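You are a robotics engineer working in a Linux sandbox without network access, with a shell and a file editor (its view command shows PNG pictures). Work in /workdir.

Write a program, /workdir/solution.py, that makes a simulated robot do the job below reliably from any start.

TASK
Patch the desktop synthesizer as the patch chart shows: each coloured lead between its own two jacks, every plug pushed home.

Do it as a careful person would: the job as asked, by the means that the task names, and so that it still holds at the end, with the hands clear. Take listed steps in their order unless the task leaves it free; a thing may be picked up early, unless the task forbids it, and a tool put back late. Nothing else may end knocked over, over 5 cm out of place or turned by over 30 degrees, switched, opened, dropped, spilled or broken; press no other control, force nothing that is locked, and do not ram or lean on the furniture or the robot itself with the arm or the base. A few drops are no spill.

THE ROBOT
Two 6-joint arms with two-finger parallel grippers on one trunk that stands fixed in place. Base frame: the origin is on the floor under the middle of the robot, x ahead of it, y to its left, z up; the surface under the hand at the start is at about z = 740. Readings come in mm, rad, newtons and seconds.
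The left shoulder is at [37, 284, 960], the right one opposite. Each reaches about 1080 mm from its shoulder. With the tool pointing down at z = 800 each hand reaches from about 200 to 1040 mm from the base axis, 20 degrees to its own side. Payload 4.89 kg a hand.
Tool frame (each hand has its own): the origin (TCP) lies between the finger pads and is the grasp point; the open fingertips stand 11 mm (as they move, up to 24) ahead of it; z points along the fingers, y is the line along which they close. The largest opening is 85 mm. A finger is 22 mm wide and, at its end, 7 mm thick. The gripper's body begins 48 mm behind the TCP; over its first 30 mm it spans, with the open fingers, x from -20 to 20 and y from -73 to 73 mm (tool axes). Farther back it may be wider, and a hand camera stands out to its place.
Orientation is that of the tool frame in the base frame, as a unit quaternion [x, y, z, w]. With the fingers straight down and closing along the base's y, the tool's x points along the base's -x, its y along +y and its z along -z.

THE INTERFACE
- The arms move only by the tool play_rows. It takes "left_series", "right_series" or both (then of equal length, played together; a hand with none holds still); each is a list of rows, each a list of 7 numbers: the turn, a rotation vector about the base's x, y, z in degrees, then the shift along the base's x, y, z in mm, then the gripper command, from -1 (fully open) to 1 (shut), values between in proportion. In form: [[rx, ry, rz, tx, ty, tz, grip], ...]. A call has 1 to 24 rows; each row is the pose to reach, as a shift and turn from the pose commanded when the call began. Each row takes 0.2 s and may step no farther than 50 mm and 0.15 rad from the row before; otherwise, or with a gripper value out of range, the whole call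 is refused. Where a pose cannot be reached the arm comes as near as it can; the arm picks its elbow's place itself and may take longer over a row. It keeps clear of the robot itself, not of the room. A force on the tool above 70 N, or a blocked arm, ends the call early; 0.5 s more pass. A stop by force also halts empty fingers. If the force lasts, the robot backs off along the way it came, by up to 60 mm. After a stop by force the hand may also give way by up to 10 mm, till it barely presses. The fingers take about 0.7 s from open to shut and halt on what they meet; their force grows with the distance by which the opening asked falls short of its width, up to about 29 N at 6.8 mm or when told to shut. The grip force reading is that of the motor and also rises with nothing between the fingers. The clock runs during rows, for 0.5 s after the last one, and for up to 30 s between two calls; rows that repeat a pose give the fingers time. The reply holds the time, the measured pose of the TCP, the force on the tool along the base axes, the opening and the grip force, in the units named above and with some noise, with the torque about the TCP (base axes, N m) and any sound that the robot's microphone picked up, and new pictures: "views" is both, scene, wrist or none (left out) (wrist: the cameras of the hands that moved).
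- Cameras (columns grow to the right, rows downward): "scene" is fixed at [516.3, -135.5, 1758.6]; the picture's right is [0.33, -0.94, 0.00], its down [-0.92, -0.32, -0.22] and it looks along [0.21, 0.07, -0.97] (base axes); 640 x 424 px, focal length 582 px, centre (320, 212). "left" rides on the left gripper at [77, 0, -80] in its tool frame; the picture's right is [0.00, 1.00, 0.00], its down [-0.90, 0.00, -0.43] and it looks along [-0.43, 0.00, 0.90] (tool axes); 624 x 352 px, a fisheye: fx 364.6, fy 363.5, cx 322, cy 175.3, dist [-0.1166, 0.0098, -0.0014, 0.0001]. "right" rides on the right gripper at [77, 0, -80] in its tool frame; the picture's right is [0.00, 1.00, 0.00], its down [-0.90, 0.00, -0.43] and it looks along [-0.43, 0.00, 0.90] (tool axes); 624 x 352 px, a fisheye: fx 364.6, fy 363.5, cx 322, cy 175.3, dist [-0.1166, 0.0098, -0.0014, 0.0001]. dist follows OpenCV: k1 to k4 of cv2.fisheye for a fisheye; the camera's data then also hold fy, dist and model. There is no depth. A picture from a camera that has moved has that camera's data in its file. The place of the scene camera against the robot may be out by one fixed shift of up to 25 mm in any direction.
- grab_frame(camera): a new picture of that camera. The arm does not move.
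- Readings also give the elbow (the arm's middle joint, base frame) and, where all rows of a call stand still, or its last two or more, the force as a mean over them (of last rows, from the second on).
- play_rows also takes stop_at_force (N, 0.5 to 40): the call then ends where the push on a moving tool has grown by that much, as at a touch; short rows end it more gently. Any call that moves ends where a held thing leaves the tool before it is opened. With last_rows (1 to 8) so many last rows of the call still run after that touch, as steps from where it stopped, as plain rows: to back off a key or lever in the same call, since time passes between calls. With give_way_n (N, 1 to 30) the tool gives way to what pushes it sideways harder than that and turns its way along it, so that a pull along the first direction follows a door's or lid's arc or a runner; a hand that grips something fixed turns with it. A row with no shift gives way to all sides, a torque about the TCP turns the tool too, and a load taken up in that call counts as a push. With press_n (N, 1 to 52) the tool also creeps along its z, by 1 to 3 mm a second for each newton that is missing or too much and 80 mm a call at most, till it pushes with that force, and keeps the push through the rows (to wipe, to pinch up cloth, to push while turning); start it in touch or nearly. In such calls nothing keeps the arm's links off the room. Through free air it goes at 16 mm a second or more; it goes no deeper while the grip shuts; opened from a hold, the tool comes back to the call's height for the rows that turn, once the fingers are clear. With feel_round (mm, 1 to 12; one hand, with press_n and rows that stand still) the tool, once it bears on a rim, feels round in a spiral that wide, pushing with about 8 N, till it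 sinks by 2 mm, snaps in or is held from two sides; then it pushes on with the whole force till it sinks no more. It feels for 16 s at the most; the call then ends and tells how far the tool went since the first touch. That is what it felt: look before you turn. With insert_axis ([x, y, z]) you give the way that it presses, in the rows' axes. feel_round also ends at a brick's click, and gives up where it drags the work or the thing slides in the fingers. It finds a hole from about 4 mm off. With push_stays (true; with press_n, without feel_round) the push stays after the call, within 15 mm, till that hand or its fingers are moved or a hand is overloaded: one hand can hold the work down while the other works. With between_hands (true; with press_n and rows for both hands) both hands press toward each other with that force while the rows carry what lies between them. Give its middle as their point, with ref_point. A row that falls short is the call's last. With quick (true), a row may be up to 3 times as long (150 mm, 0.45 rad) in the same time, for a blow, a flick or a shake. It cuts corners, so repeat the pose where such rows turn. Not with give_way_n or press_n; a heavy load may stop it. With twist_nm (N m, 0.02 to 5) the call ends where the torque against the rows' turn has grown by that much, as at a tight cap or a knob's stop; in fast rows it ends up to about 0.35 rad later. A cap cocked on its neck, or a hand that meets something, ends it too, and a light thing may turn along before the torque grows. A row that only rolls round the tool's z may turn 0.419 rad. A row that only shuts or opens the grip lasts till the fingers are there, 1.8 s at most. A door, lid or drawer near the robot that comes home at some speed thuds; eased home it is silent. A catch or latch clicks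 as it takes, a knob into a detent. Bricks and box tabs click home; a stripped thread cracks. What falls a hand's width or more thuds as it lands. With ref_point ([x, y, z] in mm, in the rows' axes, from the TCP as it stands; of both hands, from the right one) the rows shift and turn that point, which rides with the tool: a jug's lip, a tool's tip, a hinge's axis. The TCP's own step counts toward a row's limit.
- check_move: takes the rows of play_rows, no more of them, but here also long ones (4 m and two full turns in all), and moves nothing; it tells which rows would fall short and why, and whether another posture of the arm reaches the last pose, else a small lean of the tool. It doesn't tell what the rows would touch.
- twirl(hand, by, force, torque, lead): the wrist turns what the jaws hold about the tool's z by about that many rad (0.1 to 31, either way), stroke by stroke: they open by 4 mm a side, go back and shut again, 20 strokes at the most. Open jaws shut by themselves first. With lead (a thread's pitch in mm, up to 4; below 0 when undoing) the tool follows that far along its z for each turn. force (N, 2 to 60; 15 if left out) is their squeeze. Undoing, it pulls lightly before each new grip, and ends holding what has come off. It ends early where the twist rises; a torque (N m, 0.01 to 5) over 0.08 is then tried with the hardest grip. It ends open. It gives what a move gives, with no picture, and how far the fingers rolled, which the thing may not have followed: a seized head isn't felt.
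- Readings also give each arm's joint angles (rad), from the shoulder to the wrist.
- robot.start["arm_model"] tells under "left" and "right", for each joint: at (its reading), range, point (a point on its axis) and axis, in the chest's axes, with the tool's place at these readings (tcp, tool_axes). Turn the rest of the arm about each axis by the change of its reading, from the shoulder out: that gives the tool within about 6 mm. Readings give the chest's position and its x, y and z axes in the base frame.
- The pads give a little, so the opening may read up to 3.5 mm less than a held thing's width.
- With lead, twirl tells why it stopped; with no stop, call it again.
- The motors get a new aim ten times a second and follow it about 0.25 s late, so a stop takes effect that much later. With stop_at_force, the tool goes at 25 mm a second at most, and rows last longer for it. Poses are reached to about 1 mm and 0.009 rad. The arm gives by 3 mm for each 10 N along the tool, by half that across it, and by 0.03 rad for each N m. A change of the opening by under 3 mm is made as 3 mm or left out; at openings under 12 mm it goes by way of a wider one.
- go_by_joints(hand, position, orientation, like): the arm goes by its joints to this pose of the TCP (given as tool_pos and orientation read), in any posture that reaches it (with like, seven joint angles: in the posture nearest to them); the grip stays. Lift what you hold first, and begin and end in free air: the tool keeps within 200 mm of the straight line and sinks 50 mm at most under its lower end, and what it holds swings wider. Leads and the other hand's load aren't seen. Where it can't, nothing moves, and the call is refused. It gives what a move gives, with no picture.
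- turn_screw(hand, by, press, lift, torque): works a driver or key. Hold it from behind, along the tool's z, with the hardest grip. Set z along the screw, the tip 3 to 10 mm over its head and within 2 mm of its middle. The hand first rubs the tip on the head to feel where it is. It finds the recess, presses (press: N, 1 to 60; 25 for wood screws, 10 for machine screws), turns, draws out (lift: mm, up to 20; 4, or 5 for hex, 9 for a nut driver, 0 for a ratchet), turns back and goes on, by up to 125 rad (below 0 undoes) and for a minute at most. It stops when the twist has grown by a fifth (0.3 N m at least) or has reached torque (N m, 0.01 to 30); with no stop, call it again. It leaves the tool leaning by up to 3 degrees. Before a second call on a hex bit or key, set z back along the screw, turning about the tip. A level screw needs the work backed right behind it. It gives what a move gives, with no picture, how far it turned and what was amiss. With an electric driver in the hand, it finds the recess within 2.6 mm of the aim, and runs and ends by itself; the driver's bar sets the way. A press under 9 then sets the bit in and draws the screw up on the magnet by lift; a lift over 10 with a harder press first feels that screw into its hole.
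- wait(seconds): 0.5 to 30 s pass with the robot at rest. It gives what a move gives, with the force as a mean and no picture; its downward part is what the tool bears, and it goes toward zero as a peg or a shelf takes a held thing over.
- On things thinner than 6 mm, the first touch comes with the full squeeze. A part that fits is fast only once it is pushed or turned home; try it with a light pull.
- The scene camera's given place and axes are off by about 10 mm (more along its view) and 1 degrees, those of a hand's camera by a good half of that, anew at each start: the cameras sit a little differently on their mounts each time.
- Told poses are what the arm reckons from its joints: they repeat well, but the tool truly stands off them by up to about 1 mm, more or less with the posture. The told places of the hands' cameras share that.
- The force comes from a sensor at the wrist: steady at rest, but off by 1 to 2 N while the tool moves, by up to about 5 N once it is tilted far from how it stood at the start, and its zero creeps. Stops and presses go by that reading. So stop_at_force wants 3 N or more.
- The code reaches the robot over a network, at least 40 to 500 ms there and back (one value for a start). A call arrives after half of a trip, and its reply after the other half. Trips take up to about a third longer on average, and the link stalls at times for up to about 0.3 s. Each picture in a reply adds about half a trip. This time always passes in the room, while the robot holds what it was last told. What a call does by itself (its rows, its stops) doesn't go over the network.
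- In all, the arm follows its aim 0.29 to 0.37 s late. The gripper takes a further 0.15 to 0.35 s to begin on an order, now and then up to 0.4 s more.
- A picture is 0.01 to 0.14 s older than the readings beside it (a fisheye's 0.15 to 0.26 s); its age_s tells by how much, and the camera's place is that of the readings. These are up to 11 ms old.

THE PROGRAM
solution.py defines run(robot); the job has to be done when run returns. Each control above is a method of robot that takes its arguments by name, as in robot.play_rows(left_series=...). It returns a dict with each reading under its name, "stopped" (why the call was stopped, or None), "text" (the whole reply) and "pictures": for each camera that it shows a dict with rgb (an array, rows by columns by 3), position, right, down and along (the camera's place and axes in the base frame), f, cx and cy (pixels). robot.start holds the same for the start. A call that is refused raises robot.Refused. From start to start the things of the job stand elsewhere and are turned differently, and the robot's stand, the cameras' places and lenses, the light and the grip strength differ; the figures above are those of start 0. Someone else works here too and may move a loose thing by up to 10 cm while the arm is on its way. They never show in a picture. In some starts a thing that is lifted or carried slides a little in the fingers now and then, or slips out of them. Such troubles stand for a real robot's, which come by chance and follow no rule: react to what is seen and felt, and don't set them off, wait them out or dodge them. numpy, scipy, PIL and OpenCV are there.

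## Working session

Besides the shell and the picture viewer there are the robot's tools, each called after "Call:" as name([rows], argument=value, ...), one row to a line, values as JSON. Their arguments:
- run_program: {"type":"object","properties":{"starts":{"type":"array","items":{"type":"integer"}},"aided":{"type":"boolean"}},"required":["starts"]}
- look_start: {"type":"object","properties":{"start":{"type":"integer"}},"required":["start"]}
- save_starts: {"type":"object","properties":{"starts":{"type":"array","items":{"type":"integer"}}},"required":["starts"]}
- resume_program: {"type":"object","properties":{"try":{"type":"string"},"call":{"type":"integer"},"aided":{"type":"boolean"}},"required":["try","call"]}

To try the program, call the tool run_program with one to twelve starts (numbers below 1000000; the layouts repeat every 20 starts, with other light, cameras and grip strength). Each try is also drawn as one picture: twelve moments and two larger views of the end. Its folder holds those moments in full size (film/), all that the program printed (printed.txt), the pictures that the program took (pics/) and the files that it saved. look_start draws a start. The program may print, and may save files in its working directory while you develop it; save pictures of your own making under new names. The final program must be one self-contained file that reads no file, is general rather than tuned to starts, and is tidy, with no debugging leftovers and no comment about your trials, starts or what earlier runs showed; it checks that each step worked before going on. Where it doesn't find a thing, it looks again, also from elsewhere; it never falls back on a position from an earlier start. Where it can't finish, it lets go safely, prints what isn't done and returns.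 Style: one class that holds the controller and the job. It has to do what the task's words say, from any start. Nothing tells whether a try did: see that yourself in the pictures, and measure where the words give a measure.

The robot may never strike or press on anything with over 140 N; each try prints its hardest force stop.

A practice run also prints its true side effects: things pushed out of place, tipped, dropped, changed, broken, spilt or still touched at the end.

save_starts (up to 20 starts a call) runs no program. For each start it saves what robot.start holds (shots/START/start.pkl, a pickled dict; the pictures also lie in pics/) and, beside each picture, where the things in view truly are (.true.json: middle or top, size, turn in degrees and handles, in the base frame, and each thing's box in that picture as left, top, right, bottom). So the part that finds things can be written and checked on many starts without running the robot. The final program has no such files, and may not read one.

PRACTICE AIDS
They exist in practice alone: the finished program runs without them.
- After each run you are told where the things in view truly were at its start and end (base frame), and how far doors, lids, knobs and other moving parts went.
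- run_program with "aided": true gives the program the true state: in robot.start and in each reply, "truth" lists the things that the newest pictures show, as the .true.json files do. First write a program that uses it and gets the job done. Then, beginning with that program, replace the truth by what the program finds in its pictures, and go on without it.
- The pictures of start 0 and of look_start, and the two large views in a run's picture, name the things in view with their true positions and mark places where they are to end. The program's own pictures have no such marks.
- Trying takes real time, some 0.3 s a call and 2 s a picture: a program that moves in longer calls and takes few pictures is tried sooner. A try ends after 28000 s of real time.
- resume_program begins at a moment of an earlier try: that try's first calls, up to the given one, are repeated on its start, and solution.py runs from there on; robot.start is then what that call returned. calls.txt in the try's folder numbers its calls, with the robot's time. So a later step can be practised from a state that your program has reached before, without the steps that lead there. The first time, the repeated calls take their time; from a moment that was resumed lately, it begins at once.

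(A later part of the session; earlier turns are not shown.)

```bash
cd /workdir && ls && wc -l p0_head.py p1_job.py p2_dev.py && cat mk.sh && cat p0_head.py
```

```text
__pycache__
base.py
cam.py
dataset.py
dry.py
job.py
lib.py
mk.sh
mont.py
mt.py
p0_head.py
p1_job.py
p2_dev.py
p3_res.py
p4_watch.py
pics
plan_view.py
pr.py
pr2.py
runs
shots
sm.py
solution.py
start0
stats.py
t1.py
t10.py
t11.py
t12.py
t13.py
t14.py
t15.py
t16.py
t17.py
t18.py
t19.py
t2.py
t20.py
t21.py
t22.py
t23.py
t24.py
t25.py
t26.py
t27.py
t28.py
t29.py
t3.py
t30.py
t4.py
t5.py
t6.py
t7.py
t8.py
t9.py
tmp
vis.py
vw.py
x1.py
x2.py
  515 p0_head.py
 1072 p1_job.py
   67 p2_dev.py
 1654 total
cat p0_head.py p1_job.py > job.py; cat job.py p2_dev.py > solution.py; python3 -c "import solution"
"""Patch the desktop synthesizer as its chart shows. Lengths are in mm, forces in N, angles in degrees."""
from itertools import combinations, permutations, product
from types import SimpleNamespace

import cv2
import numpy as np
from scipy.optimize import least_squares, minimize
from scipy.spatial.transform import Rotation

HANDS = ("left", "right")
SIDE, OTHER = {"left": 1.0, "right": -1.0}, {"left": "right", "right": "left"}
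UP, LEVEL = np.array([0.0, 0.0, 1.0]), np.array([1.0, 1.0, 0.0])
TOOL_DOWN = np.diag([-1.0, 1.0, -1.0])
CAMERA_AT = np.array([77.0, 0.0, -80.0])
CAMERA_AXES = Rotation.from_euler("YZ", [-25.5, 90], degrees=True).as_matrix()
WIDE, NARROW, TIGHT, LOOSE, SHUT = 85.0, 24.0, 18.5, 15.5, 0.0
FINGER_TIP, FINGER_HALF = 24.3, 11.0

TABLE = 740.0
SYNTH_HALF = np.array([90.0, 162.0, 25.0])
JACKS = list(product(range(7), range(2)))
JACK_AT = np.array([[-12.0 - 48.0 * row, 42.0 * (3 - column), 0.0] for column, row in JACKS])
CHART_LEAN = 30.0
CHART_DOTS = np.array([[0.0, 55.4 * (3 - column), 203.5 - 63.5 * row] for column, row in JACKS])
FEET, FOOT_RADIUS = np.array([[x, y, -50.0] for x in (-65, 65) for y in (-125, 125)]), 11.0
DESK_HALF, DESK_DEPTH = 490.0, 352.0  # how far the desk reaches beside and before the chart

COLOURS = ("red", "blue", "yellow", "green", "white")
PIN, BODY, BOOT, PLUG_RADIUS = 14.0, 24.0, 10.0, 5.9
LOOP = 205.0  # how far a lead that is folded in two reaches behind its plugs
SPAN = 340.0  # how far apart a lead's plugs may be held
TETHER = 250.0  # how far a loose plug may lie from the jack that the lead's other end goes to
HANG = 345.0  # how far a lead hangs below the plug by which it is held
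PECKS = [(0, 0)] + [(x * way, y) for x, y in ((1.4, 0), (2.8, 0), (0.7, 1.3), (0.7, -1.3), (4.2, 0), (2.1, 1.3), (2.1, -1.3),
                                              (5.6, 0)) for way in (-1, 1)]
SWEEPS = (None, 180, 90, 270, 150)  # for each try at a jack, the side from which it is swept beforehand
SLANTS_TO_PLUG, SLANTS_TO_MOVE = (50, 45, 55, 60, 39, 33, 27), (10, 0, 20, -10, 30, -20, 40, 50, 60)


# Geometry

def unit(v):
    v = np.asarray(v, float)
    return v / np.maximum(length(v)[..., None], 1e-9)


def length(v):
    return np.linalg.norm(v, axis=-1)


def turn(axes, *degrees):
    angles = np.stack(np.broadcast_arrays(*degrees), -1)
    matrices = Rotation.from_euler(axes, angles.reshape(-1, len(axes)), degrees=True).as_matrix()
    return matrices.reshape(angles.shape[:-1] + (3, 3))


def from_rotvec(v):
    return Rotation.from_rotvec(v).as_matrix()


def rotvec(matrix):
    return Rotation.from_matrix(matrix).as_rotvec()


def ramp(value, zero, one):
    return np.clip((value - zero) / (one - zero), 0, 1)


def circle(count):
    around = np.arange(count) * 2 * np.pi / count
    return np.stack([np.cos(around), np.sin(around), 0 * around], 1)


def sphere(count):
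    z = np.linspace(-1, 1, count)
    around = np.arange(count) * np.pi * (3 - np.sqrt(5))
    return np.stack([np.sqrt(1 - z * z) * np.cos(around), np.sqrt(1 - z * z) * np.sin(around), z], 1)


def plane_points(origin, axes, half_x, half_y, step):
    """A raster of points on the plane through origin that the first two axes span."""
    a, b = np.meshgrid(np.arange(-half_x, half_x + step / 2, step),
                       np.arange(-half_y, half_y + step / 2, step), indexing="ij")
    return origin + a[..., None] * axes[:, 0] + b[..., None] * axes[:, 1]


def box(origin, axes, low, high):
    low, high = np.array(low, float), np.array(high, float)
    return origin + axes @ (low + high) / 2, axes, (high - low) / 2


def box_distance(boxes, points):
    """Signed distance from each point to the nearest box."""
    nearest = np.full(points.shape[:-1], np.inf)
    for centre, axes, half in boxes:
        beyond = abs((points - centre) @ axes) - half
        nearest = np.minimum(nearest, length(np.maximum(beyond, 0)) + np.minimum(beyond.max(-1), 0))
    return nearest


# The hand and the arm

def hand_shape(opening):
    """Spheres (x, y, z, radius in the tool frame) that cover the finger pads, and the rest of the hand."""
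    half = opening / 2
    tip = FINGER_TIP - 13.3 * ramp(opening, 11, WIDE) ** 2
    pads = [(x, side * (half + y), tip - z, 0) for x in (-FINGER_HALF, FINGER_HALF) for side in (-1, 1)
            for y, z in ((0, 0), (7, 0), (0, 9), (7, 6), (13, 9))]
    rest = [(x, side * (half + y), tip - z, 3) for x in (-10, 10) for side in (-1, 1)
            for y in (2, 12) for z in (20, 29, 38)]
    rest += [(x, side * y, z, 9) for x in (-11, 11) for side in (-1, 1) for z in np.arange(-24, -100, -10.0)
             for y in np.linspace(half + 6, np.interp(z, [-70, -24], [58 + half / 5, half + 21]), 4)]
    rest += [(0, 0, z, 41) for z in (-95, -120, -145, -170)] + [(0, 0, z, 54) for z in (-205, -242)]
    rest += [(83, 0, -98, 21), (60, 0, -110, 14)]
    rest += [(-46, y, z, 12) for y in (-11, 11) for z in (-94, -113)]
    return np.array(pads, float), np.array(rest, float)


def arm_posture(shoulder, side, tcp, axes):
    """For tool poses: the arm's azimuth and three wrist angles, its stretch, and points along the wrist."""
    wrist = tcp - 242 * axes[..., 2]
    out = wrist - shoulder
    azimuth = np.degrees(np.arctan2(out[:, 1], out[:, 0]) + side * np.arcsin(np.minimum(133.3 / length(out[:, :2]), 1)))
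    plane = turn("z", azimuth)
    angles = Rotation.from_matrix(plane.transpose(0, 2, 1) @ axes @ TOOL_DOWN).as_euler("YXZ", degrees=True)
    bend = wrist - 99.7 * turn("ZY", azimuth, angles[:, 0])[..., 0]
    forearm = bend + side * 133.3 * plane[..., 1]
    links = np.stack([(wrist + bend) / 2, bend, (bend + forearm) / 2, forearm,
                      forearm + 90 * unit(shoulder - forearm)], 1)
    return np.column_stack([azimuth, angles]), length(forearm - shoulder), links


def gaze(eye, target, yaw):
    """Tool pose that puts the hand camera at eye, looking at target, the hand facing yaw."""
    along = unit(target - eye)
    right = turn("z", yaw)[:, 1]
    right = unit(right - along * (right @ along))
    axes = np.array([right, np.cross(along, right), along]).T @ CAMERA_AXES.T
    return eye - axes @ CAMERA_AT, axes


def hold_on_plug(slant, depth, back=2.0):
    """A plug's shoulder and pin direction in the tool frame, for fingers that slant toward its pin.

    The pads' leading corner reaches depth past the plug's axis; the other stays back behind its shoulder.
    """
    pin, across = turn("y", -slant)[:, [0, 2]].T
    along = np.array([FINGER_HALF, 0, FINGER_TIP]) @ pin + back
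    beside = np.array([-FINGER_HALF, 0, FINGER_TIP]) @ across - depth
    return SimpleNamespace(shoulder=along * pin + beside * across, pin=pin)


def tool_pose(hold, shoulder, pin, side):
    """The tool pose that brings a held plug to shoulder and pin, with the fingers closing along side."""
    there, here = (np.array([p, s, np.cross(p, s)]).T for p, s in ((pin, side), (hold.pin, [0, 1, 0])))
    axes = there @ here.T
    return shoulder - axes @ hold.shoulder, axes


def pin_pose(site, depth, offset=(0, 0)):
    """The tool pose that has the held plug's tip at a depth under a jack's mouth, and off its middle by offset."""
    return tool_pose(site.hold, site.mouth + site.axes @ [*offset, PIN - depth], -UP, site.axes[:, 1])


# Cameras

def make_view(picture):
    """A picture with its camera's told pose and lens."""
    u, _, vt = np.linalg.svd(np.array([picture["right"], picture["down"], picture["along"]], float).T)
    return SimpleNamespace(
        rgb=picture["rgb"], pos=np.array(picture["position"], float), axes=u @ vt,
        focal=np.array([picture["f"], picture.get("fy", picture["f"])]),
        centre=np.array([picture["cx"], picture["cy"]]),
        dist=picture["dist"] if picture.get("model") == "fisheye" else None)


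def remounted(view, mount):
    """The view with its camera shifted and turned on its mount."""
    return SimpleNamespace(**{**vars(view), "pos": view.pos + view.axes @ mount[:3],
                              "axes": view.axes @ from_rotvec(np.radians(mount[3:]))})


def project(view, points):
    local = (points - view.pos) @ view.axes
    radius = np.maximum(np.hypot(local[..., 0], local[..., 1]), 1e-9)
    angle = np.minimum(np.arctan2(radius, local[..., 2]), 1.4)
    spread = np.tan(angle) if view.dist is None else angle * np.polyval([*view.dist[::-1], 1], angle ** 2)
    return local[..., :2] * (spread / radius)[..., None] * view.focal + view.centre


def sample(image, pixels, outside=0):
    flat = pixels.astype(np.float32).reshape(-1, 2)
    grid = np.resize(flat, (len(flat) // 1024 + 1, 1024, 2))
    values = cv2.remap(image, grid, None, cv2.INTER_LINEAR, borderValue=(outside,) * 4)
    return values.reshape((-1,) + image.shape[2:])[:len(flat)].reshape(pixels.shape[:-1] + image.shape[2:])


def peaks(response, points, window, least):
    """Local maxima of a raster, placed to a fraction of its step."""
    top = (response >= cv2.dilate(response, np.ones((window, window), np.uint8))) & (response > least)
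    top[[0, -1]] = top[:, [0, -1]] = False
    i, j = np.nonzero(top)
    found = points[i, j]
    for di, dj in ((1, 0), (0, 1)):
        before, at, after = response[i - di, j - dj], response[i, j], response[i + di, j + dj]
        shift = (before - after) / (2 * (before + after - 2 * at) - 1e-9)
        found = found + shift[:, None] * (points[di, dj] - points[0, 0])
    return found


def disc(radius):
    return cv2.getStructuringElement(cv2.MORPH_ELLIPSE, (2 * int(radius) + 1,) * 2)


# The synthesizer: its pose is [x, y, z of the panel, yaw]

def jack_points(synth):
    return synth[:3] + JACK_AT @ turn("z", synth[3]).T


def wall_distance(synth, points):
    """How far points lie outside the synthesizer as seen from above; below zero inside."""
    return box_distance([(synth[:3], turn("z", synth[3]), SYNTH_HALF * [1, 1, 100])], points)


def loop_distance(plugs, points):
    """How far points lie from the middle line of a lead that is folded in two."""
    start, pin = np.mean([plug.middle for plug in plugs], axis=0), unit(sum(plug.pin for plug in plugs))
    behind = np.clip((start - points) @ pin, 0, LOOP - 20)
    return length((points - start + behind[..., None] * pin) * LEVEL)


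def find_rings(view, points, step, least):
    """The middles of bright jack rings on a raster of points."""
    grey = sample(np.log(view.rgb.mean(2, dtype=np.float32) + 10), project(view, points), 3.5)
    radius = np.hypot(*np.meshgrid(*[np.arange(-int(11 / step), int(11 / step) + 1) * step] * 2))
    ring = (ramp(radius, 8 + step / 2, 8 - step / 2) * ramp(radius, 2.2 - step / 2, 2.2 + step / 2)).astype(np.float32)
    ring -= ring.mean()
    mean = cv2.blur(grey, ring.shape)
    spread = np.sqrt(np.maximum(cv2.blur(grey * grey, ring.shape) - mean * mean, 0.01))
    response = cv2.filter2D(grey, -1, ring) / (spread * ring.std() * ring.size)
    return peaks(response, points, 2 * int(7.5 / step) + 1, least)


def find_synth(view, around, reach):
    """Search a view for the grid of jacks; gives how many jacks support it, and the pose."""
    rings = find_rings(view, plane_points(around, np.eye(3), *reach, 1.5), 1.5, 0.7)
    grey = view.rgb.mean(2, dtype=np.float32)
    best = (0, None)
    gaps = rings[:, None] - rings[None]
    for a, b in zip(*np.nonzero(abs(length(gaps) - 42) < 3)):
        yaw = np.degrees(np.arctan2(-gaps[a, b, 0], gaps[a, b, 1]))
        for offset in JACK_AT if abs(yaw) < 60 else ():
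            synth = np.append(rings[a] - turn("z", yaw) @ offset, yaw)
            for _ in range(2):
                distance = length(jack_points(synth)[:, None] - rings)
                hit = distance.min(1) < 7
                if hit.sum() < 4:
                    break
                model, seen = JACK_AT[hit] @ [1, 1j, 0], rings[distance.argmin(1)[hit]] @ [1, 1j, 0]
                spin = np.angle(np.vdot(model - model.mean(), seen - seen.mean()))
                middle = seen.mean() - model.mean() * np.exp(1j * spin)
                synth = np.array([middle.real, middle.imag, around[2], np.degrees(spin)])
            else:
                # The bright name strip behind the far row, and the dark panel before it, fix row and column.
                strip, panel = (sample(grey, project(view, jack_points(synth)[::2] + turn("z", synth[3]) @ [x, y, 0]))
                                for x, y in ((33, 15), (16, 12)))
                support = hit.sum() + 0.5 * np.sum(strip > 1.5 * panel + 5)
                if support > best[0]:
                    best = (support, synth)
    return best


def jack_sightings(view, synth, within=17, least=0.82):
    """Indices and pixels of the jacks that a view shows near where they are expected."""
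    axes = turn("z", synth[3])
    rings = find_rings(view, plane_points(synth[:3] + axes @ [-36, 0, 0], axes, 54, 156, 0.5), 0.5, least)
    if not len(rings):
        return np.zeros(0, int), np.zeros((0, 2))
    distance = length(jack_points(synth)[:, None] - rings)
    index = np.flatnonzero(distance.min(1) < within)
    return index, project(view, rings[distance.argmin(1)[index]])


def follow_synth(view, synth, index, pixels):
    """The synthesizer's pose, slid and turned on the desk to suit some sighted jacks."""
    def moved(x):
        return synth + [x[0], x[1], 0, x[2]]

    def misfit(x):
        return np.append(project(view, jack_points(moved(x))[index]) - pixels, x * [0.05, 0.05, 0.2])

    return moved(least_squares(misfit, np.zeros(3), loss="soft_l1", f_scale=1.5).x)


def calibrate(views, synth):
    """The camera's true seat on the hand, and the synthesizer's pose, from several views of its jacks."""
    mount = np.zeros(6)
    for _ in range(2):
        seen = [(view, *jack_sightings(remounted(view, mount), synth)) for view in views]

        def misfit(x):
            jacks = jack_points(x[6:])
            errors = [(project(remounted(view, x[:6]), jacks[index]) - pixels).ravel() for view, index, pixels in seen]
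            return np.concatenate(errors + [x[:3] / 30, x[3:6] / 3, [3 * (x[8] - TABLE - 2 * SYNTH_HALF[2])]])

        fit = least_squares(misfit, np.concatenate([mount, synth]), loss="soft_l1", f_scale=0.3)
        mount, synth = fit.x[:6], fit.x[6:]
    columns = {JACKS[jack][0] for _, index, _ in seen for jack in index}
    good = len(columns) == 7 and sum(len(index) >= 4 for _, index, _ in seen) >= 3 and np.median(abs(fit.fun)) < 0.5
    return mount, synth, good


def finger_offset(view, tcp, axes):
    """How far along the tool's y the middle between the fingers appears to lie, by their mirrored edges."""
    across, shifts, out = np.arange(-20, 20.01, 0.1), np.arange(-2.5, 2.51, 0.05), np.arange(3, 15, 0.1)
    flank = tcp + np.stack(np.broadcast_arrays(FINGER_HALF, across, np.arange(-5.0, 22)[:, None]), -1) @ axes.T
    image = cv2.GaussianBlur(sample(np.log(view.rgb.astype(np.float32) + 12), project(view, flank)), (0, 0), 2, sigmaY=0.1)
    edges = np.sqrt(np.median(length(np.gradient(image, axis=1)), axis=0))
    match = [np.corrcoef(np.interp(y - out, across, edges), np.interp(y + out, across, edges))[0, 1] for y in shifts]
    return shifts[np.argmax(match)] if max(match) > 0.6 else 0.0


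def colour_cast(views, synth):
    """What white looks like to a camera, taken from the jack rings."""
    rims = jack_points(synth)[:, None] + 5.2 * circle(12)
    colours = np.concatenate([sample(view.rgb, project(view, rims)).reshape(-1, 3) for view in views])
    colours = colours[(colours.max(1) < 250) & (colours.max(1) > 110)].astype(np.float32)
    return np.median(colours / colours[:, :1], axis=0)


# Colours and the chart: its pose is [x, y of the card's lower edge, yaw]

def shades(view):
    """Per pixel: the balanced red, green and blue, and how warm and how lime the hue is."""
    balanced = cv2.GaussianBlur(view.rgb.astype(np.float32), (0, 0), 0.6) / view.cast
    r, g, b = np.moveaxis(balanced / np.percentile(balanced[..., 0], 85), 2, 0)
    total = r + g + b + 0.1
    return r, g, b, (r - g) / total, (g - b) / total


def likeness(view, colour):
    """Per pixel, how much it has a lead's colour."""
    r, g, b, warm, lime = shades(view)
    if colour == "white":
        like = ramp(abs(warm) + abs(lime), 0.18, 0.06) * ramp(b, 0.36, 0.56)
    elif colour == "red":
        like = ramp(warm - 1.2 * abs(lime), 0.02, 0.2)
    elif colour == "blue":
        like = ramp(-lime - 0.3 * warm, 0.02, 0.16) * ramp(b - r, 0.05, 0.16)
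    elif colour == "green":
        like = ramp(np.minimum(-warm, 1.5 * lime), -0.02, 0.14)
    else:
        like = ramp(lime - 0.7 * abs(warm), 0.11, 0.19)
    return (like * ramp(r + g + b, 0.1, 0.3)).astype(np.float32)


def paleness(view):
    """Per pixel, how much paler it is than the desk round it; NaN in glare and where all is pale."""
    balanced = np.minimum(cv2.GaussianBlur(view.rgb.astype(np.float32), (0, 0), 0.6) / view.cast, 255) + 4
    tint = np.log(balanced.max(2) / balanced.min(2))
    around = cv2.medianBlur(np.clip(tint * 150, 0, 255).astype(np.uint8), 2 * int(22 * view.scale) + 1) / 150
    pale = ramp((around - tint) / np.maximum(around - 0.1, 0.1), 0.12, 0.45)
    pale *= ramp(balanced[..., 2] / np.percentile(balanced[..., 0], 85), 0.1, 0.2)
    # The blurred edge of a blue or green lead on the wood looks pale, too.
    pale *= 1 - cv2.dilate(ramp(np.maximum(likeness(view, "blue"), likeness(view, "green")), 0.2, 0.6), disc(2))
    glare = cv2.morphologyEx(((pale > 0.3) | (around < 0.25)).astype(np.uint8), cv2.MORPH_OPEN, disc(14 * view.scale))
    return np.where((around < 0.25) | (glare > 0), np.nan, pale).astype(np.float32)


def open_desk(view, colour):
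    """Per pixel, 1 where it shows the wooden desk or the lead of that colour."""
    r, _, _, warm, lime = shades(view)
    wood = (r > 0.3) & (warm > 0.03) & (warm < 0.25) & (lime > 0.04) & (likeness(view, "yellow") < 0.5)
    own = cv2.dilate((likeness(view, colour) > 0.5).astype(np.uint8), disc(2)) > 0
    return ((wood | own) & (view.fingers == 0)).astype(np.float32)


def chart_frame(chart):
    return np.array([chart[0], chart[1], TABLE + 54]), turn("ZY", chart[2], CHART_LEAN)


def read_chart(view, synth):
    """The chart's pose and, for each colour, the two jacks that it marks; None where that isn't plain."""
    bright = np.log(cv2.GaussianBlur(view.rgb.max(2).astype(np.float32), (0, 0), 1) + 10)
    rim = CHART_DOTS[:, None] + circle(6)[:, [2, 0, 1]] * np.array([6.5, 14])[:, None, None, None]

    def contrast(chart, shifts=np.zeros((1, 3))):
        origin, axes = chart_frame(chart)
        levels = sample(bright, project(view, origin + rim @ axes.T + shifts[:, None, None, None]), 4)
        return np.clip(np.mean(levels[:, 0] - levels[:, 1], -1), -0.2, 0.6).mean(-1)

    shifts = plane_points(np.zeros(3), np.eye(3), 120, 160, 5).reshape(-1, 3)
    guesses = [np.array([synth[0] + 180, synth[1], yaw]) for yaw in (-10, -5, 0, 5, 10)]
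    scores = np.array([contrast(guess, shifts) for guess in guesses])
    best, shift = np.unravel_index(scores.argmax(), scores.shape)
    start = guesses[best] + shifts[shift]
    chart = minimize(lambda x: -contrast(x)[0], start, method="Nelder-Mead",
                     options={"initial_simplex": start + np.vstack([np.zeros(3), 3 * np.eye(3)]), "maxfev": 150}).x
    origin, axes = chart_frame(chart)
    dots = CHART_DOTS[:, None] + circle(6)[:, [2, 0, 1]] * np.array([1.5, 6])[:, None, None, None]
    patch = {}
    for colour in COLOURS:
        fill = sample(likeness(view, colour), project(view, origin + dots @ axes.T)).mean(-1).min(0)
        first, second, third = np.argsort(-fill)[:3]
        if fill[second] < 0.5 or fill[third] > 0.7 * fill[second]:
            return None
        patch[colour] = sorted([int(first), int(second)])
    return (chart, patch) if len(set(sum(patch.values(), []))) == 2 * len(COLOURS) else None


# Plugs: a sight is a view and its likeness to one colour, NaN where the view can't tell

def plug_at(shoulder, pin, **more):
    return SimpleNamespace(shoulder=shoulder, pin=pin, middle=shoulder - BODY / 2 * pin, **more)


def credit(plugs):
    """How plainly the first of some plugs was seen."""
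    return plugs[0].credit if plugs else 0


def outline_match(sights, shoulders, pins, step):
    """Seen coverage, expected coverage and weights round plug poses: each is poses by sights by samples."""
    s, t = (a.ravel() for a in np.meshgrid(np.arange(-44, PIN + 12, step * 1.3), np.arange(-10, 10.1, step)))
    results = []
    for view, like in sights:
        ray = unit(shoulders - 15 * pins - view.pos)
        cosine = np.sum(ray * pins, -1, keepdims=True)
        sine = np.sqrt(np.maximum(1 - cosine ** 2, 0.04))
        points = shoulders[:, None] + s[:, None] * pins[:, None] + t[:, None] * unit(np.cross(pins, ray))[:, None]
        cap = np.sqrt(np.maximum(PLUG_RADIUS ** 2 - t ** 2, 0)) * abs(cosine)
        body = np.minimum(PLUG_RADIUS - abs(t), (BODY / 2 - abs(s + BODY / 2)) * sine + cap)
        tail = np.minimum(np.interp(s, [-BODY - BOOT - 1, -BODY - BOOT, -BODY], [1.8, 2.4, 3.6]) - abs(t), -s - 12)
        seen = sample(like, project(view, points), np.nan)
        metal = (s > 0) & (s < PIN + 2) & (abs(t) < 2.5) & (body < 0)
        weight = np.isfinite(seen) * sine * np.interp(s, [-44, -34, 6, 10], [0.2, 1, 1, 0.5]) * ~metal
        results.append((np.nan_to_num(seen), ramp(np.maximum(body, tail), -0.6 * step, 0.6 * step), weight))
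    return np.moveaxis(np.array(results), 0, 2)


def overlap(seen, expected, weight):
    common, either = (np.sum(join(seen, expected) * weight, (-2, -1)) for join in (np.minimum, np.maximum))
    return common / (either + 0.01 * seen.shape[-1])


def fit_outline(sights, pose, steps, prior):
    """Fit the parameters of pose(x), which gives shoulder and pin, to a plug's outlines."""
    def misfit(x):
        shoulder, pin = pose(x)
        seen, expected, weight = outline_match(sights, shoulder[None], pin[None], 1.0)
        return np.concatenate([((seen - expected) * np.sqrt(weight)).ravel(), prior(x)])

    def slopes(x):
        return np.array([(misfit(x + d) - misfit(x - d)) / (2 * d.max()) for d in np.diag(steps)]).T

    shoulder, pin = pose(least_squares(misfit, np.zeros(len(steps)), slopes, x_scale=steps, max_nfev=20, xtol=1e-3).x)
    match = outline_match(sights, shoulder[None], pin[None], 1.0)
    return plug_at(shoulder, pin, score=overlap(*match)[0], scores=overlap(*match[:, :, :, None])[0])


def fit_plug(sights, shoulder, pin, floor):
    """Refine a loose plug's pose; it is taken to lie flat on the floor where that fits about as well."""
    middle = shoulder - BODY / 2 * pin

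    def free(x):
        direction = unit(pin + x[3:])
        return middle + x[:3] + BODY / 2 * direction, direction

    def flat(x):
        direction = turn("z", x[2]) @ unit(pin * LEVEL)
        return np.array([middle[0] + x[0], middle[1] + x[1], floor + PLUG_RADIUS]) + BODY / 2 * direction, direction

    plug = fit_outline(sights, free, [0.4] * 3 + [0.02] * 3, lambda x: [*0.02 * x[:3], x[3:] @ pin])
    middle, pin = plug.middle, plug.pin
    if middle[2] < floor + PLUG_RADIUS + 4 and abs(pin[2]) < 0.25:
        lying = fit_outline(sights, flat, [0.4, 0.4, 1], lambda x: 0.02 * x)
        lying.free = plug  # dev
        if lying.score > plug.score - 0.035 or middle[2] < floor + PLUG_RADIUS + 2.4 * (abs(pin[2]) < 0.08):
            return lying
    return plug


def orient_plug(sights, middle, floor):
    """The plug pose about a point that fits the sights best."""
    pins = np.tile(np.vstack([sphere(200), circle(36)]), (3, 1))
    shoulders = middle + pins * np.repeat([8, 12, 16], len(pins) // 3)[:, None]
    lowest = shoulders[:, 2] + np.minimum(PIN * pins[:, 2], -(BODY + BOOT) * pins[:, 2])
    score = overlap(*outline_match(sights, shoulders, pins, 2.0))
    score -= 0.04 * np.maximum(floor - lowest, 0) + 0.05 * abs(pins[:, 2])
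    first = score.argmax()
    second = np.where(pins @ pins[first] < 0, score, -1).argmax()
    return max((fit_plug(sights, shoulders[i], pins[i], floor) for i in (first, second)), key=lambda plug: plug.score)


def thick_spots(sights, around, reach, allowed):
    """Points where the sights agree on something as thick as a plug, the likeliest first."""
    points = plane_points(np.array([*around[:2], TABLE + PLUG_RADIUS]), np.eye(3), *reach, 1.5)
    offsets = np.vstack([np.zeros(3), 3.5 * sphere(12)])
    rise = np.arange(0, 130, 2.0)
    found = []
    for view, like in sights:
        flat = np.nan_to_num(sample(like, project(view, points), np.nan))
        blobs = cv2.GaussianBlur(flat, (0, 0), 2.8) - 0.7 * cv2.GaussianBlur(flat, (0, 0), 9)
        for blob in peaks(blobs, points, 11, 0.28):
            line = blob + rise[:, None] * (view.pos - blob) / (view.pos - blob)[2]
            fill = np.array([sample(other, project(eye, line[:, None] + offsets), np.nan).mean(1) for eye, other in sights])
            support = (np.where(np.isnan(fill), 0, fill - 0.45).sum(0) + 0.15 * (rise == 0)) * allowed(line)
            if support.max() > 0.3:
                found.append((support.max(), line[support.argmax()]))
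    spots = []
    for _, point in sorted(found, key=lambda item: -item[0]):
        if all(length(point - other) > 13 for other in spots):
            spots.append(point)
    return spots
```

```bash
cd /workdir && sed -n 1,420p p1_job.py
```

```text
class Patcher:
    """Drives the two arms and does the job. A step that fails raises RuntimeError and is tried afresh."""

    def __init__(self, robot):
        self.robot = robot
        self.readings = dict(robot.start)
        chest, chest_axes = np.array(robot.start["chest position"]), np.array(robot.start["chest axes"]).T
        self.shoulder = {hand: chest + chest_axes @ [60, 420 * SIDE[hand], 0] for hand in HANDS}
        self.aim = {hand: self.pose(hand) for hand in HANDS}
        self.opening = dict.fromkeys(HANDS, WIDE)
        self.hold = dict.fromkeys(HANDS)
        self.mount = dict.fromkeys(HANDS, np.zeros(6))
        self.cast = dict.fromkeys(HANDS, np.ones(3, np.float32))
        self.synth = self.chart = None
        self.patch = {}
        self.plugged = set()
        self.strayed = set()
        self.proud = {}
        self.lying = {colour: [] for colour in COLOURS}
        self.mistaken = {colour: [] for colour in COLOURS}
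        self.laid = {colour: [] for colour in COLOURS}
        self.desk_views = []
        self.failures = 0
        self.first_place = self.taken_from = self.anchor = None

    def note(self, *words):
        pass

    # Readings and plain moves

    def pose(self, hand):
        return (np.array(self.readings[hand + "_tool_pos"], float),
                Rotation.from_quat(self.readings[hand + "_orientation"]).as_matrix())

    def force(self, hand):
        return np.array(self.readings.get(hand + "_mean force", self.readings[hand + "_contact_force"]), float)

    def send(self, series, **options):
        """One call of rows, given as a list of poses for each hand that moves; gives the reply's text."""
        for hand, poses in series.items():
            (tcp, axes), grip = self.aim[hand], 1 - 2 * self.opening[hand] / WIDE
            options[hand + "_series"] = [[*np.degrees(rotvec(a @ axes.T)).tolist(), *(p - tcp).tolist(), grip]
                                         for p, a in poses]
        try:
            self.readings = dict(self.robot.play_rows(**options))
        except self.robot.Refused as refusal:
            raise RuntimeError(f"a move was refused ({refusal})") from refusal
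        if self.readings["stopped"] or any(length(self.pose(h)[0] - poses[-1][0]) > 30 for h, poses in series.items()):
            self.aim.update({hand: self.pose(hand) for hand in series})
            raise RuntimeError(f"a move fell short ({self.readings['stopped']})")
        self.aim.update({hand: poses[-1] for hand, poses in series.items()})
        return self.readings["text"]

    def play(self, hand, poses, rest=0, picture=False, rows=24, **options):
        """Run the hand through poses, one a row and so many rows a call, and rest for some rows at the last."""
        poses = list(poses) + list(poses[-1:]) * rest
        heard = ""
        while poses:
            part, poses = poses[:rows], poses[rows:]
            heard += self.send({hand: part}, **options, **({"views": "wrist"} if picture and not poses else {}))
        return heard

    def glide(self, hand, goal, step=20, **options):
        """Move straight to a pose."""
        tcp, axes = self.aim[hand]
        spin = rotvec(goal[1] @ axes.T)
        count = int(max(1, np.ceil(length(goal[0] - tcp) / step), np.ceil(length(spin) / 0.12)))
        shares = np.arange(1, count + 1) / count
        return self.play(hand, [(tcp + (goal[0] - tcp) * k, from_rotvec(spin * k) @ axes) for k in shares], **options)

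    def shift(self, hand, by, step=20, **options):
        return self.glide(hand, (self.aim[hand][0] + by, self.aim[hand][1]), step, **options)

    def set_fingers(self, hand, opening):
        self.opening[hand] = opening
        self.play(hand, [self.aim[hand]], rest=3)

    # What stands in the way

    def room(self):
        """Boxes round everything that the hands must keep off."""
        panel, axes = self.synth[:3], turn("z", self.synth[3])
        chart = np.array([self.synth[0] + 110, self.synth[1], 0]) if self.chart is None else self.chart
        foot, leaning = chart_frame(chart)
        upright, spare = turn("z", chart[2]), 70 * (self.chart is None)
        return [box(TABLE * UP, np.eye(3), [0, -2000, -500], [2000, 2000, 0]),
                box(panel, axes, SYNTH_HALF * [-1, -1, -2], SYNTH_HALF * [1, 1, 0]),
                box(panel, axes, [44, -140, 0], [66, 140, 15]),
                box(foot, upright, [-10, -225 - spare, -54], [200, 225 + spare, 0]),
                box(foot, leaning, [0, -212 - spare, 0], [120, 212 + spare, 303]),
                box(foot, upright, [190, -2000, -54], [400, 2000, 1500]),
                box(foot, upright, [-600, DESK_HALF, -54], [200, 2000, 60]),
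                box(foot, upright, [-600, -2000, -54], [200, -DESK_HALF, 60]),
                box(foot, upright, [-70, DESK_HALF + 60, 0], [200, 2000, 300])]

    def standing_plugs(self, height=BODY + BOOT, jacks=None):
        mouths = jack_points(self.synth)
        return [box(mouths[jack], np.eye(3), [-5, -5, 0], [5, 5, height]) for jack in jacks or self.plugged]

    def arches(self):
        """Boxes round the space in which the cables of the seated plugs arch."""
        mouths, axes = jack_points(self.synth), turn("z", self.synth[3])
        heights = {jack: 80 * len(self.seated(colour)) for colour in self.patch for jack in self.seated(colour)}
        return [box(mouths[jack], axes, [-45, -55, 0], [height * 0.8, 55, height]) for jack, height in heights.items()]

    def margins(self, hand, poses, opening, boxes, hold=None):
        """For each pose: room left to the joints' limits, to the finger pads, and to the rest of hand and wrist."""
        tcp, axes = (np.array(part) for part in zip(*poses))
        angles, stretch, links = arm_posture(self.shoulder[hand], SIDE[hand], tcp, axes)
        joints = np.min([812 - stretch, stretch - 260, 168 - abs(angles[:, 3]), 66 - abs(angles[:, 2]),
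                         85 - abs(angles[:, 1])], axis=0)
        pads, rest = hand_shape(opening)
        if hold is not None:
            pads = np.vstack([pads, [[*hold.shoulder + s * hold.pin, r] for s, r in ((PIN, 0), (0, 5), (-BODY, 5))]])
        pads, rest = ((box_distance(boxes, tcp[:, None] + part[:, :3] @ axes.transpose(0, 2, 1)) - part[:, 3]).min(1)
                      for part in (pads, rest))
        return joints, pads, np.minimum(rest, box_distance(boxes, links).min(1) - 56)

    def within_reach(self, hand, pose):
        """The pose, drawn toward the arm's shoulder as far as it takes to reach it."""
        tcp, axes = pose
        poses = [(tcp + by * unit((self.shoulder[hand] - tcp) * [1, 1, 0.5]), axes) for by in range(0, 250, 10)]
        return poses[np.minimum(self.margins(hand, poses, SHUT, [])[0], 10).argmax()]

    def route(self, hand, goal, over, back):
        """Closely spaced poses to a goal, by way of a detour over and back toward the shoulder."""
        tcp, axes = (np.array(part) for part in zip(self.aim[hand], goal))
        angles = arm_posture(self.shoulder[hand], SIDE[hand], tcp, axes)[0]
        t = np.linspace(0, 1, 81)
        along = ramp(t, 0.1, 0.9) if over else t
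        places = tcp[0] + along[:, None] * (tcp[1] - tcp[0])
        places += (back * np.sin(np.pi * along))[:, None] * unit((self.shoulder[hand] - places) * LEVEL)
        if over:
            top = tcp[:, 2].max() + over
            places[:, 2] = np.interp(t, [0, 0.25, 0.75, 1], [tcp[0, 2], top, top, tcp[1, 2]])
        between = angles[0] + along[:, None] * (angles[1] - angles[0])
        return list(zip(places, turn("z", between[:, 0]) @ turn("YXZ", *between[:, 1:].T) @ TOOL_DOWN))

    def spare(self, hand, poses):
        """For each pose, room left to: the joints' limits, pads, rest of hand, arching cables, a held lead's length."""
        opening, hold = max(self.opening[hand], self.readings[hand + "_opening"]), self.hold[hand]
        cables = np.minimum(*self.margins(hand, poses, opening, self.arches(), hold)[1:])
        slack = np.full(len(poses), SPAN)
        if hold is not None and self.anchor is not None:
            slack -= [length(tcp + axes @ (hold.shoulder - (BODY + BOOT) * hold.pin) - self.anchor) for tcp, axes in poses]
        return np.minimum([*self.margins(hand, poses, opening, self.room(), hold), cables, slack], 1000)

    def clear_part(self, hand, line):
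        """As many of the first poses of a line as keep clear of all but the cables."""
        spare = np.delete(self.spare(hand, line), 3, 0)
        return line[:np.cumprod(np.all(spare >= np.minimum(spare[:, :1], 0) - 1, 0)).sum()]

    def gates(self, hand, pose):
        """For a pose among the cables: poses outside that lie straight back from it, along the fingers first."""
        tcp, axes = pose
        if self.spare(hand, [pose])[3, 0] >= 0:
            return []
        back = -axes[:, 2]
        lines = [self.clear_part(hand, [(tcp + by * unit(way), axes) for by in range(0, 300, 10)])
                 for way in (back, back + UP, back + 0.4 * axes[:, 1], back - 0.4 * axes[:, 1], UP)]
        outside = [self.spare(hand, line)[3] >= 0 for line in lines]
        return [line[out.argmax()] for line, out in zip(lines, outside) if out.any()] or lines[-1][:11][-1:]

    def rise(self, hand, force):
        """Lift the hand above the cables, as far as it can go."""
        tcp, axes = self.aim[hand]
        heights = np.arange(0, max(self.synth[2] + 250 - tcp[2], 1), 10)
        self.play(hand, self.clear_part(hand, [(tcp + height * UP, axes) for height in heights])[1:], stop_at_force=force)

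    def withdraw(self, hand):
        """Draw the hand out from among the cables; where one has caught on it, go back and try another way."""
        start = self.aim[hand]
        gates = self.gates(hand, start)
        for gate in gates:
            try:
                self.glide(hand, gate, 10, stop_at_force=5)
                if self.hold[hand] is None:
                    self.rise(hand, 5)
                return
            except RuntimeError:
                self.note("caught", self.aim[hand][0] - start[0], self.force(hand))
                self.glide(hand, start, 10)
        if gates:
            self.rise(hand, 20)

    def plan_route(self, hand, goal):
        """The path with the smallest detour that keeps clear."""
        best = (-np.inf, None, None)
        for over, back in sorted(product((0, 1, 50, 110, 190), (0, 70, -70, 150)), key=lambda d: 2 * d[0] + abs(d[1])):
            path = self.route(hand, goal, over, back)
            spare = self.spare(hand, path[::2])
            ends = np.minimum(spare[:, 0], spare[:, -1]) - 1
            lack = np.minimum(spare.min(1) - np.minimum(ends, [0, 25, 25, 0, 0]), 0) @ [1, 1, 1, 0.3, 1]
            passable = np.all((spare.min(1) >= np.minimum(ends, [-4, 0, 0, 0, 0]))[:3])
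            if passable and (lack > best[0] + 2 or lack == 0):
                best = (lack, path, (over, back))
            if lack == 0:
                break
        if best[1] is None:
            raise RuntimeError(f"the {hand} hand has no free way")
        if best[0] < -3 or self.hold[hand] is not None: self.note("    route", best[0], best[2])
        return best[1]

    def travel(self, hand, goal, step=45, **options):
        """Go to a pose through free air, among the cables only straight in and out, and with a lead only gently."""
        self.withdraw(hand)
        gate = (self.gates(hand, goal) + [goal])[0]
        tcp, axes = (np.array(part) for part in zip(*self.plan_route(hand, gate)))
        spins = rotvec(axes[1:] @ axes[:-1].transpose(0, 2, 1))
        cost = np.cumsum(np.maximum(length(np.diff(tcp, axis=0)) / step, length(spins) / 0.135))
        marks = np.interp(np.linspace(0, cost[-1], int(cost[-1]) + 2)[1:], np.append(0, cost), np.arange(len(tcp)))
        index = np.minimum(marks.astype(int), len(spins) - 1)
        rows = [(tcp[i] + share * (tcp[i + 1] - tcp[i]), from_rotvec(share * spins[i]) @ axes[i])
                for i, share in zip(index, marks - index)]
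        if self.hold[hand] is not None:
            self.play(hand, rows, rows=6, stop_at_force=8)
        elif gate is goal:
            return self.play(hand, rows, **options)
        else:
            self.play(hand, rows)
        self.glide(hand, goal, 15, **options)

    def park(self, hand):
        """Put the hand aside. It first points down over the desk, so as to carry off no lead that hangs on it."""
        place = self.shoulder[hand] * [0, 1, 0] + [450, 50 * SIDE[hand], TABLE + 330]
        if length(self.aim[hand][0] - place) > 5:
            if self.plugged:
                self.travel(hand, self.within_reach(hand, (self.beside_synth(hand) + 290 * UP, TOOL_DOWN)), rest=3)
            self.travel(hand, (place, TOOL_DOWN))

    def take_over(self, hand):
        """Get the other hand out of this one's way."""
        self.park(OTHER[hand])

    # Looking

    def view(self, hand, distance):
        """The hand camera's newest picture, with the place of its own fingers in it."""
        told = make_view(self.readings["pictures"][hand])
        view = remounted(told, self.mount[hand])
        view.told, view.cast, view.scale = told, self.cast[hand], view.focal[0] / distance
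        tcp, axes = self.pose(hand)
        half = self.readings[hand + "_opening"] / 2
        tip = hand_shape(2 * half)[0][0, 2]
        view.fingers = np.zeros(view.rgb.shape[:2], np.uint8)
        for side in (-1, 1):
            finger = [(x, side * (half + y), tip - z) for x in (-12, 12) for y, z in ((0, -1), (8, -1), (14, 8), (0, 40), (16, 40))]
            link = [(x, side * (half + y), z) for x in (-18, 18) for y, z in ((3, -16), (25, -16), (-half, -45), (45, -55))]
            for part in (finger, link):
                outline = project(view, tcp + np.array(part) @ axes.T).astype(np.int32)
                cv2.fillConvexPoly(view.fingers, cv2.convexHull(outline), 1)
        return view

    def look(self, hand, target, distance, direction, yaw=0):
        """Take a picture of a target from as near to a direction and distance as the arm and the room allow."""
        self.take_over(hand)
        self.withdraw(hand)
        self.opening[hand] = WIDE
        direction = unit(direction)
        ways = np.vstack([direction, sphere(160)])
        choices = list(product(ways[ways[:, 2] > 0.25], (1, 1.2, 1.5, 2), (0, -35, 35, -70, 70)))
        eyes = np.array([target + way * distance * far for way, far, _ in choices])
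        poses = [gaze(eye, target, yaw + swing) for eye, (_, _, swing) in zip(eyes, choices)]
        joints, pads, rest = self.margins(hand, poses, WIDE, self.room() + self.arches())
        lines = target + np.linspace(0.08, 1, 24)[:, None] * (eyes - target)[:, None]
        blocked = box_distance(self.room()[1:], lines).min(1) < 7
        cost = np.array([np.degrees(np.arccos(min(way @ direction, 1))) + 50 * (far - 1) + 0.12 * abs(swing)
                         for way, far, swing in choices]) + 40 * blocked
        cost[(joints < 5) | (np.minimum(pads, rest) < 18)] = np.inf
        if not np.isfinite(cost.min()):
            raise RuntimeError(f"the {hand} hand can't look at {target.round()}")
        self.travel(hand, poses[cost.argmin()], rest=2, picture=True)
        return self.view(hand, length(eyes[cost.argmin()] - target))

    def sight(self, view, colour):
        like = paleness(view) if colour == "white" else likeness(view, colour)
        like[view.fingers > 0] = np.nan
        if colour == "white":
            edge = np.concatenate([np.linspace(a, b, 9) for a, b in (([-1, -1], [-1, 1]), ([1, -1], [1, 1]))])
            rim = np.array([[*(SYNTH_HALF[:2] * xy), z] for xy in edge for z in (-50, 0)])
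            outline = project(view, self.synth[:3] + rim @ turn("z", self.synth[3]).T).astype(np.int32)
            cv2.fillConvexPoly(like, cv2.convexHull(outline), np.nan)
        return view, like

    def jack_field(self):
        return jack_points(self.synth).mean(0)

    def locate_synth(self):
        """Find the synthesizer in the first pictures, or else from other places."""
        around = np.array([720.0, 0.0, TABLE + 2 * SYNTH_HALF[2]])
        pictures = list(self.robot.start["pictures"].values())
        for hand, x in product(HANDS, (520, 640)):
            support, synth = max((find_synth(make_view(p), around, (300, 500)) for p in pictures), key=lambda s: s[0])
            if support >= 8:
                return synth
            self.glide(hand, (np.array([x, 200 * SIDE[hand], TABLE + 380]), TOOL_DOWN), 45, rest=2, picture=True)
            pictures = [self.readings["pictures"][hand]]
        raise RuntimeError("the synthesizer wasn't found")

    def look_at_synth(self, hand):
        """Look down on the jacks, and follow the synthesizer if it isn't where it was thought to be."""
        free = [jack for jack in range(len(JACKS)) if jack not in self.plugged]
        for distance, direction in ((260, [-0.25, 0, 1]), (300, [-0.8, 0, 0.8]), (420, [-0.25, 0, 1])):
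            view = self.look(hand, self.jack_field(), distance, direction, self.synth[3])
            found = find_synth(view, self.synth[:3], (200, 300))[1]
            options = [(pose, *jack_sightings(view, pose, 12)) for pose in (self.synth, found) if pose is not None]
            pose, index, pixels = max(options, key=lambda o: np.isin(o[1], free).sum() + 1.5 * (o[0] is self.synth))
            if np.isin(index, free).sum() >= 0.7 * len(free) - 1:
                self.note("relocated", self.synth, follow_synth(view, pose, index, pixels), len(index))
                self.synth = follow_synth(view, pose, index, pixels)
                return view
        raise RuntimeError("the jacks aren't to be seen")

    def calibrate_camera(self, hand):
        for distance in (200, 230, 260):
            views = [self.look_at_synth(hand)]
            side, axes = SIDE[hand], turn("z", self.synth[3])
            for direction, yaw in (([-0.4, 0.5 * side, 0.8], -55 * side), ([-0.85, -0.1 * side, 0.5], 0),
                                   ([-0.3, -0.5 * side, 0.8], 10 * side)):
                views.append(self.look(hand, self.jack_field(), distance, axes @ direction, self.synth[3] + yaw))
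            mount, synth, good = calibrate([view.told for view in views], self.synth)
            self.note("calibrated", hand, mount, synth, good)
            if good:
                self.mount[hand], self.synth = mount, synth
                self.cast[hand] = colour_cast([remounted(view.told, mount) for view in views], synth)
                return
        raise RuntimeError(f"the {hand} camera couldn't be calibrated")

    def study_chart(self, hand):
        for height, sideways in ((150, 0), (190, 0.25), (110, -0.25)):
            target = self.synth[:3] + [230, 0, height]
            found = read_chart(self.look(hand, target, 340, [-0.95, sideways, 0.3]), self.synth)
            if found:
                self.chart, self.patch = found
                self.note("chart", *found)
                return

    # Finding plugs

    def floor_under(self, point):
        return self.synth[2] if wall_distance(self.synth, point) < 0 else TABLE

    def seated(self, colour):
        return [jack for jack in self.patch[colour] if jack in self.plugged]

    def open_space(self, points):
        """How far points lie from where no loose plug can be: inside things, or on the chart's coloured card."""
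        room = self.room()
        return np.minimum(box_distance(room + self.standing_plugs(60), points), box_distance(room[4:5], points) - 30)

    def is_loose_plug(self, plug):
        """Whether a fit lies in the open and is borne out by two views at least."""
        return plug.score > 0.6 and np.sum(plug.scores > 0.5) >= 2 and self.open_space(plug.middle) > 2

    def loose_plugs(self, views, colour, around, reach):
        """The plugs of a colour that the views show outside the jacks, the plainest first."""
        sights = [self.sight(view, colour) for view in views]
        spots = thick_spots(sights, around, reach, lambda points: self.open_space(points) > 3.5)
        fits = [orient_plug(sights, spot, self.floor_under(spot)) for spot in spots[:6]]
        for fit in fits:
            doubted = any(length(fit.middle - spot) < 25 for spot in self.mistaken[colour])
            fit.credit = (fit.score + fit.scores.mean()) / 2 - 0.15 * doubted
        plugs = []
        for plug in sorted(fits, key=lambda fit: -fit.credit):
            self.note("  candidate", colour, plug)
            plain = plug.credit > min(0.7, credit(plugs) - 0.12)
            if plain and self.is_loose_plug(plug) and all(length(plug.middle - other.middle) > 11 for other in plugs):
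                plugs.append(plug)
        return plugs[:2 - len(self.seated(colour))]

    def nearer_hand(self, point):
        return "left" if point[1] > self.synth[1] else "right"

    def beside_synth(self, hand):
        return np.array([self.synth[0] - 50, self.synth[1] + 280 * SIDE[hand], TABLE])

    def overview(self, target):
        hand = self.nearer_hand(target)
        side = SIDE[hand]
        views = [self.look(hand, target, 330, direction) for direction in
                 ([-0.55, -0.1 * side, 0.8], [-0.1, -0.3 * side, 1], [-0.3, 0.45 * side, 0.85])]
        self.desk_views += views
        return views

    def search(self, colour):
        """Look for a lead's loose plugs: where they are expected, then all over the desk."""
        places = [self.beside_synth(hand) for hand in HANDS] + [self.jack_field() - [60, 0, 0]]
        if self.lying[colour]:
            expected = np.mean([plug.middle for plug in self.lying[colour]], axis=0)
            places = [expected] + sorted(places, key=lambda place: length(place - expected))
        plugs = []
        for place in places:
            plugs = max(plugs, self.loose_plugs(self.overview(place), colour, place, (230, 260)), key=credit)
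            if credit(plugs) > 0.66:
                break
        if any(all(length(plug.middle - known.middle) > 70 for known in self.lying[colour]) for plug in plugs):
            self.strayed.add(colour)
        self.lying[colour] = plugs
        return plugs

    def examine(self, hand, colour, plug):
        """Look closely at a plug from two sides, and from others while one of the views is poor."""
        above = unit(UP - 0.99 * plug.pin * plug.pin[2] + [-0.3, 0, 0])
        across = unit(np.cross(plug.pin, above))

        def look_from(side, along=0.0):
            return self.look(hand, plug.middle, 190, above + 0.8 * side * across + 0.3 * UP + along * plug.pin)

        def fitted(views):
            sights = [self.sight(view, colour) for view in views]
            fits = [fit_plug(sights, plug.middle + BODY / 2 * pin, pin, self.floor_under(plug.middle))
                    for pin in (plug.pin, -plug.pin)]
            self.note("  both ways", *fits)
            return max(fits, key=lambda fit: fit.score)

        views = [look_from(-1), look_from(1)]
        closer = fitted(views)
        if closer.score < 0.7:
```

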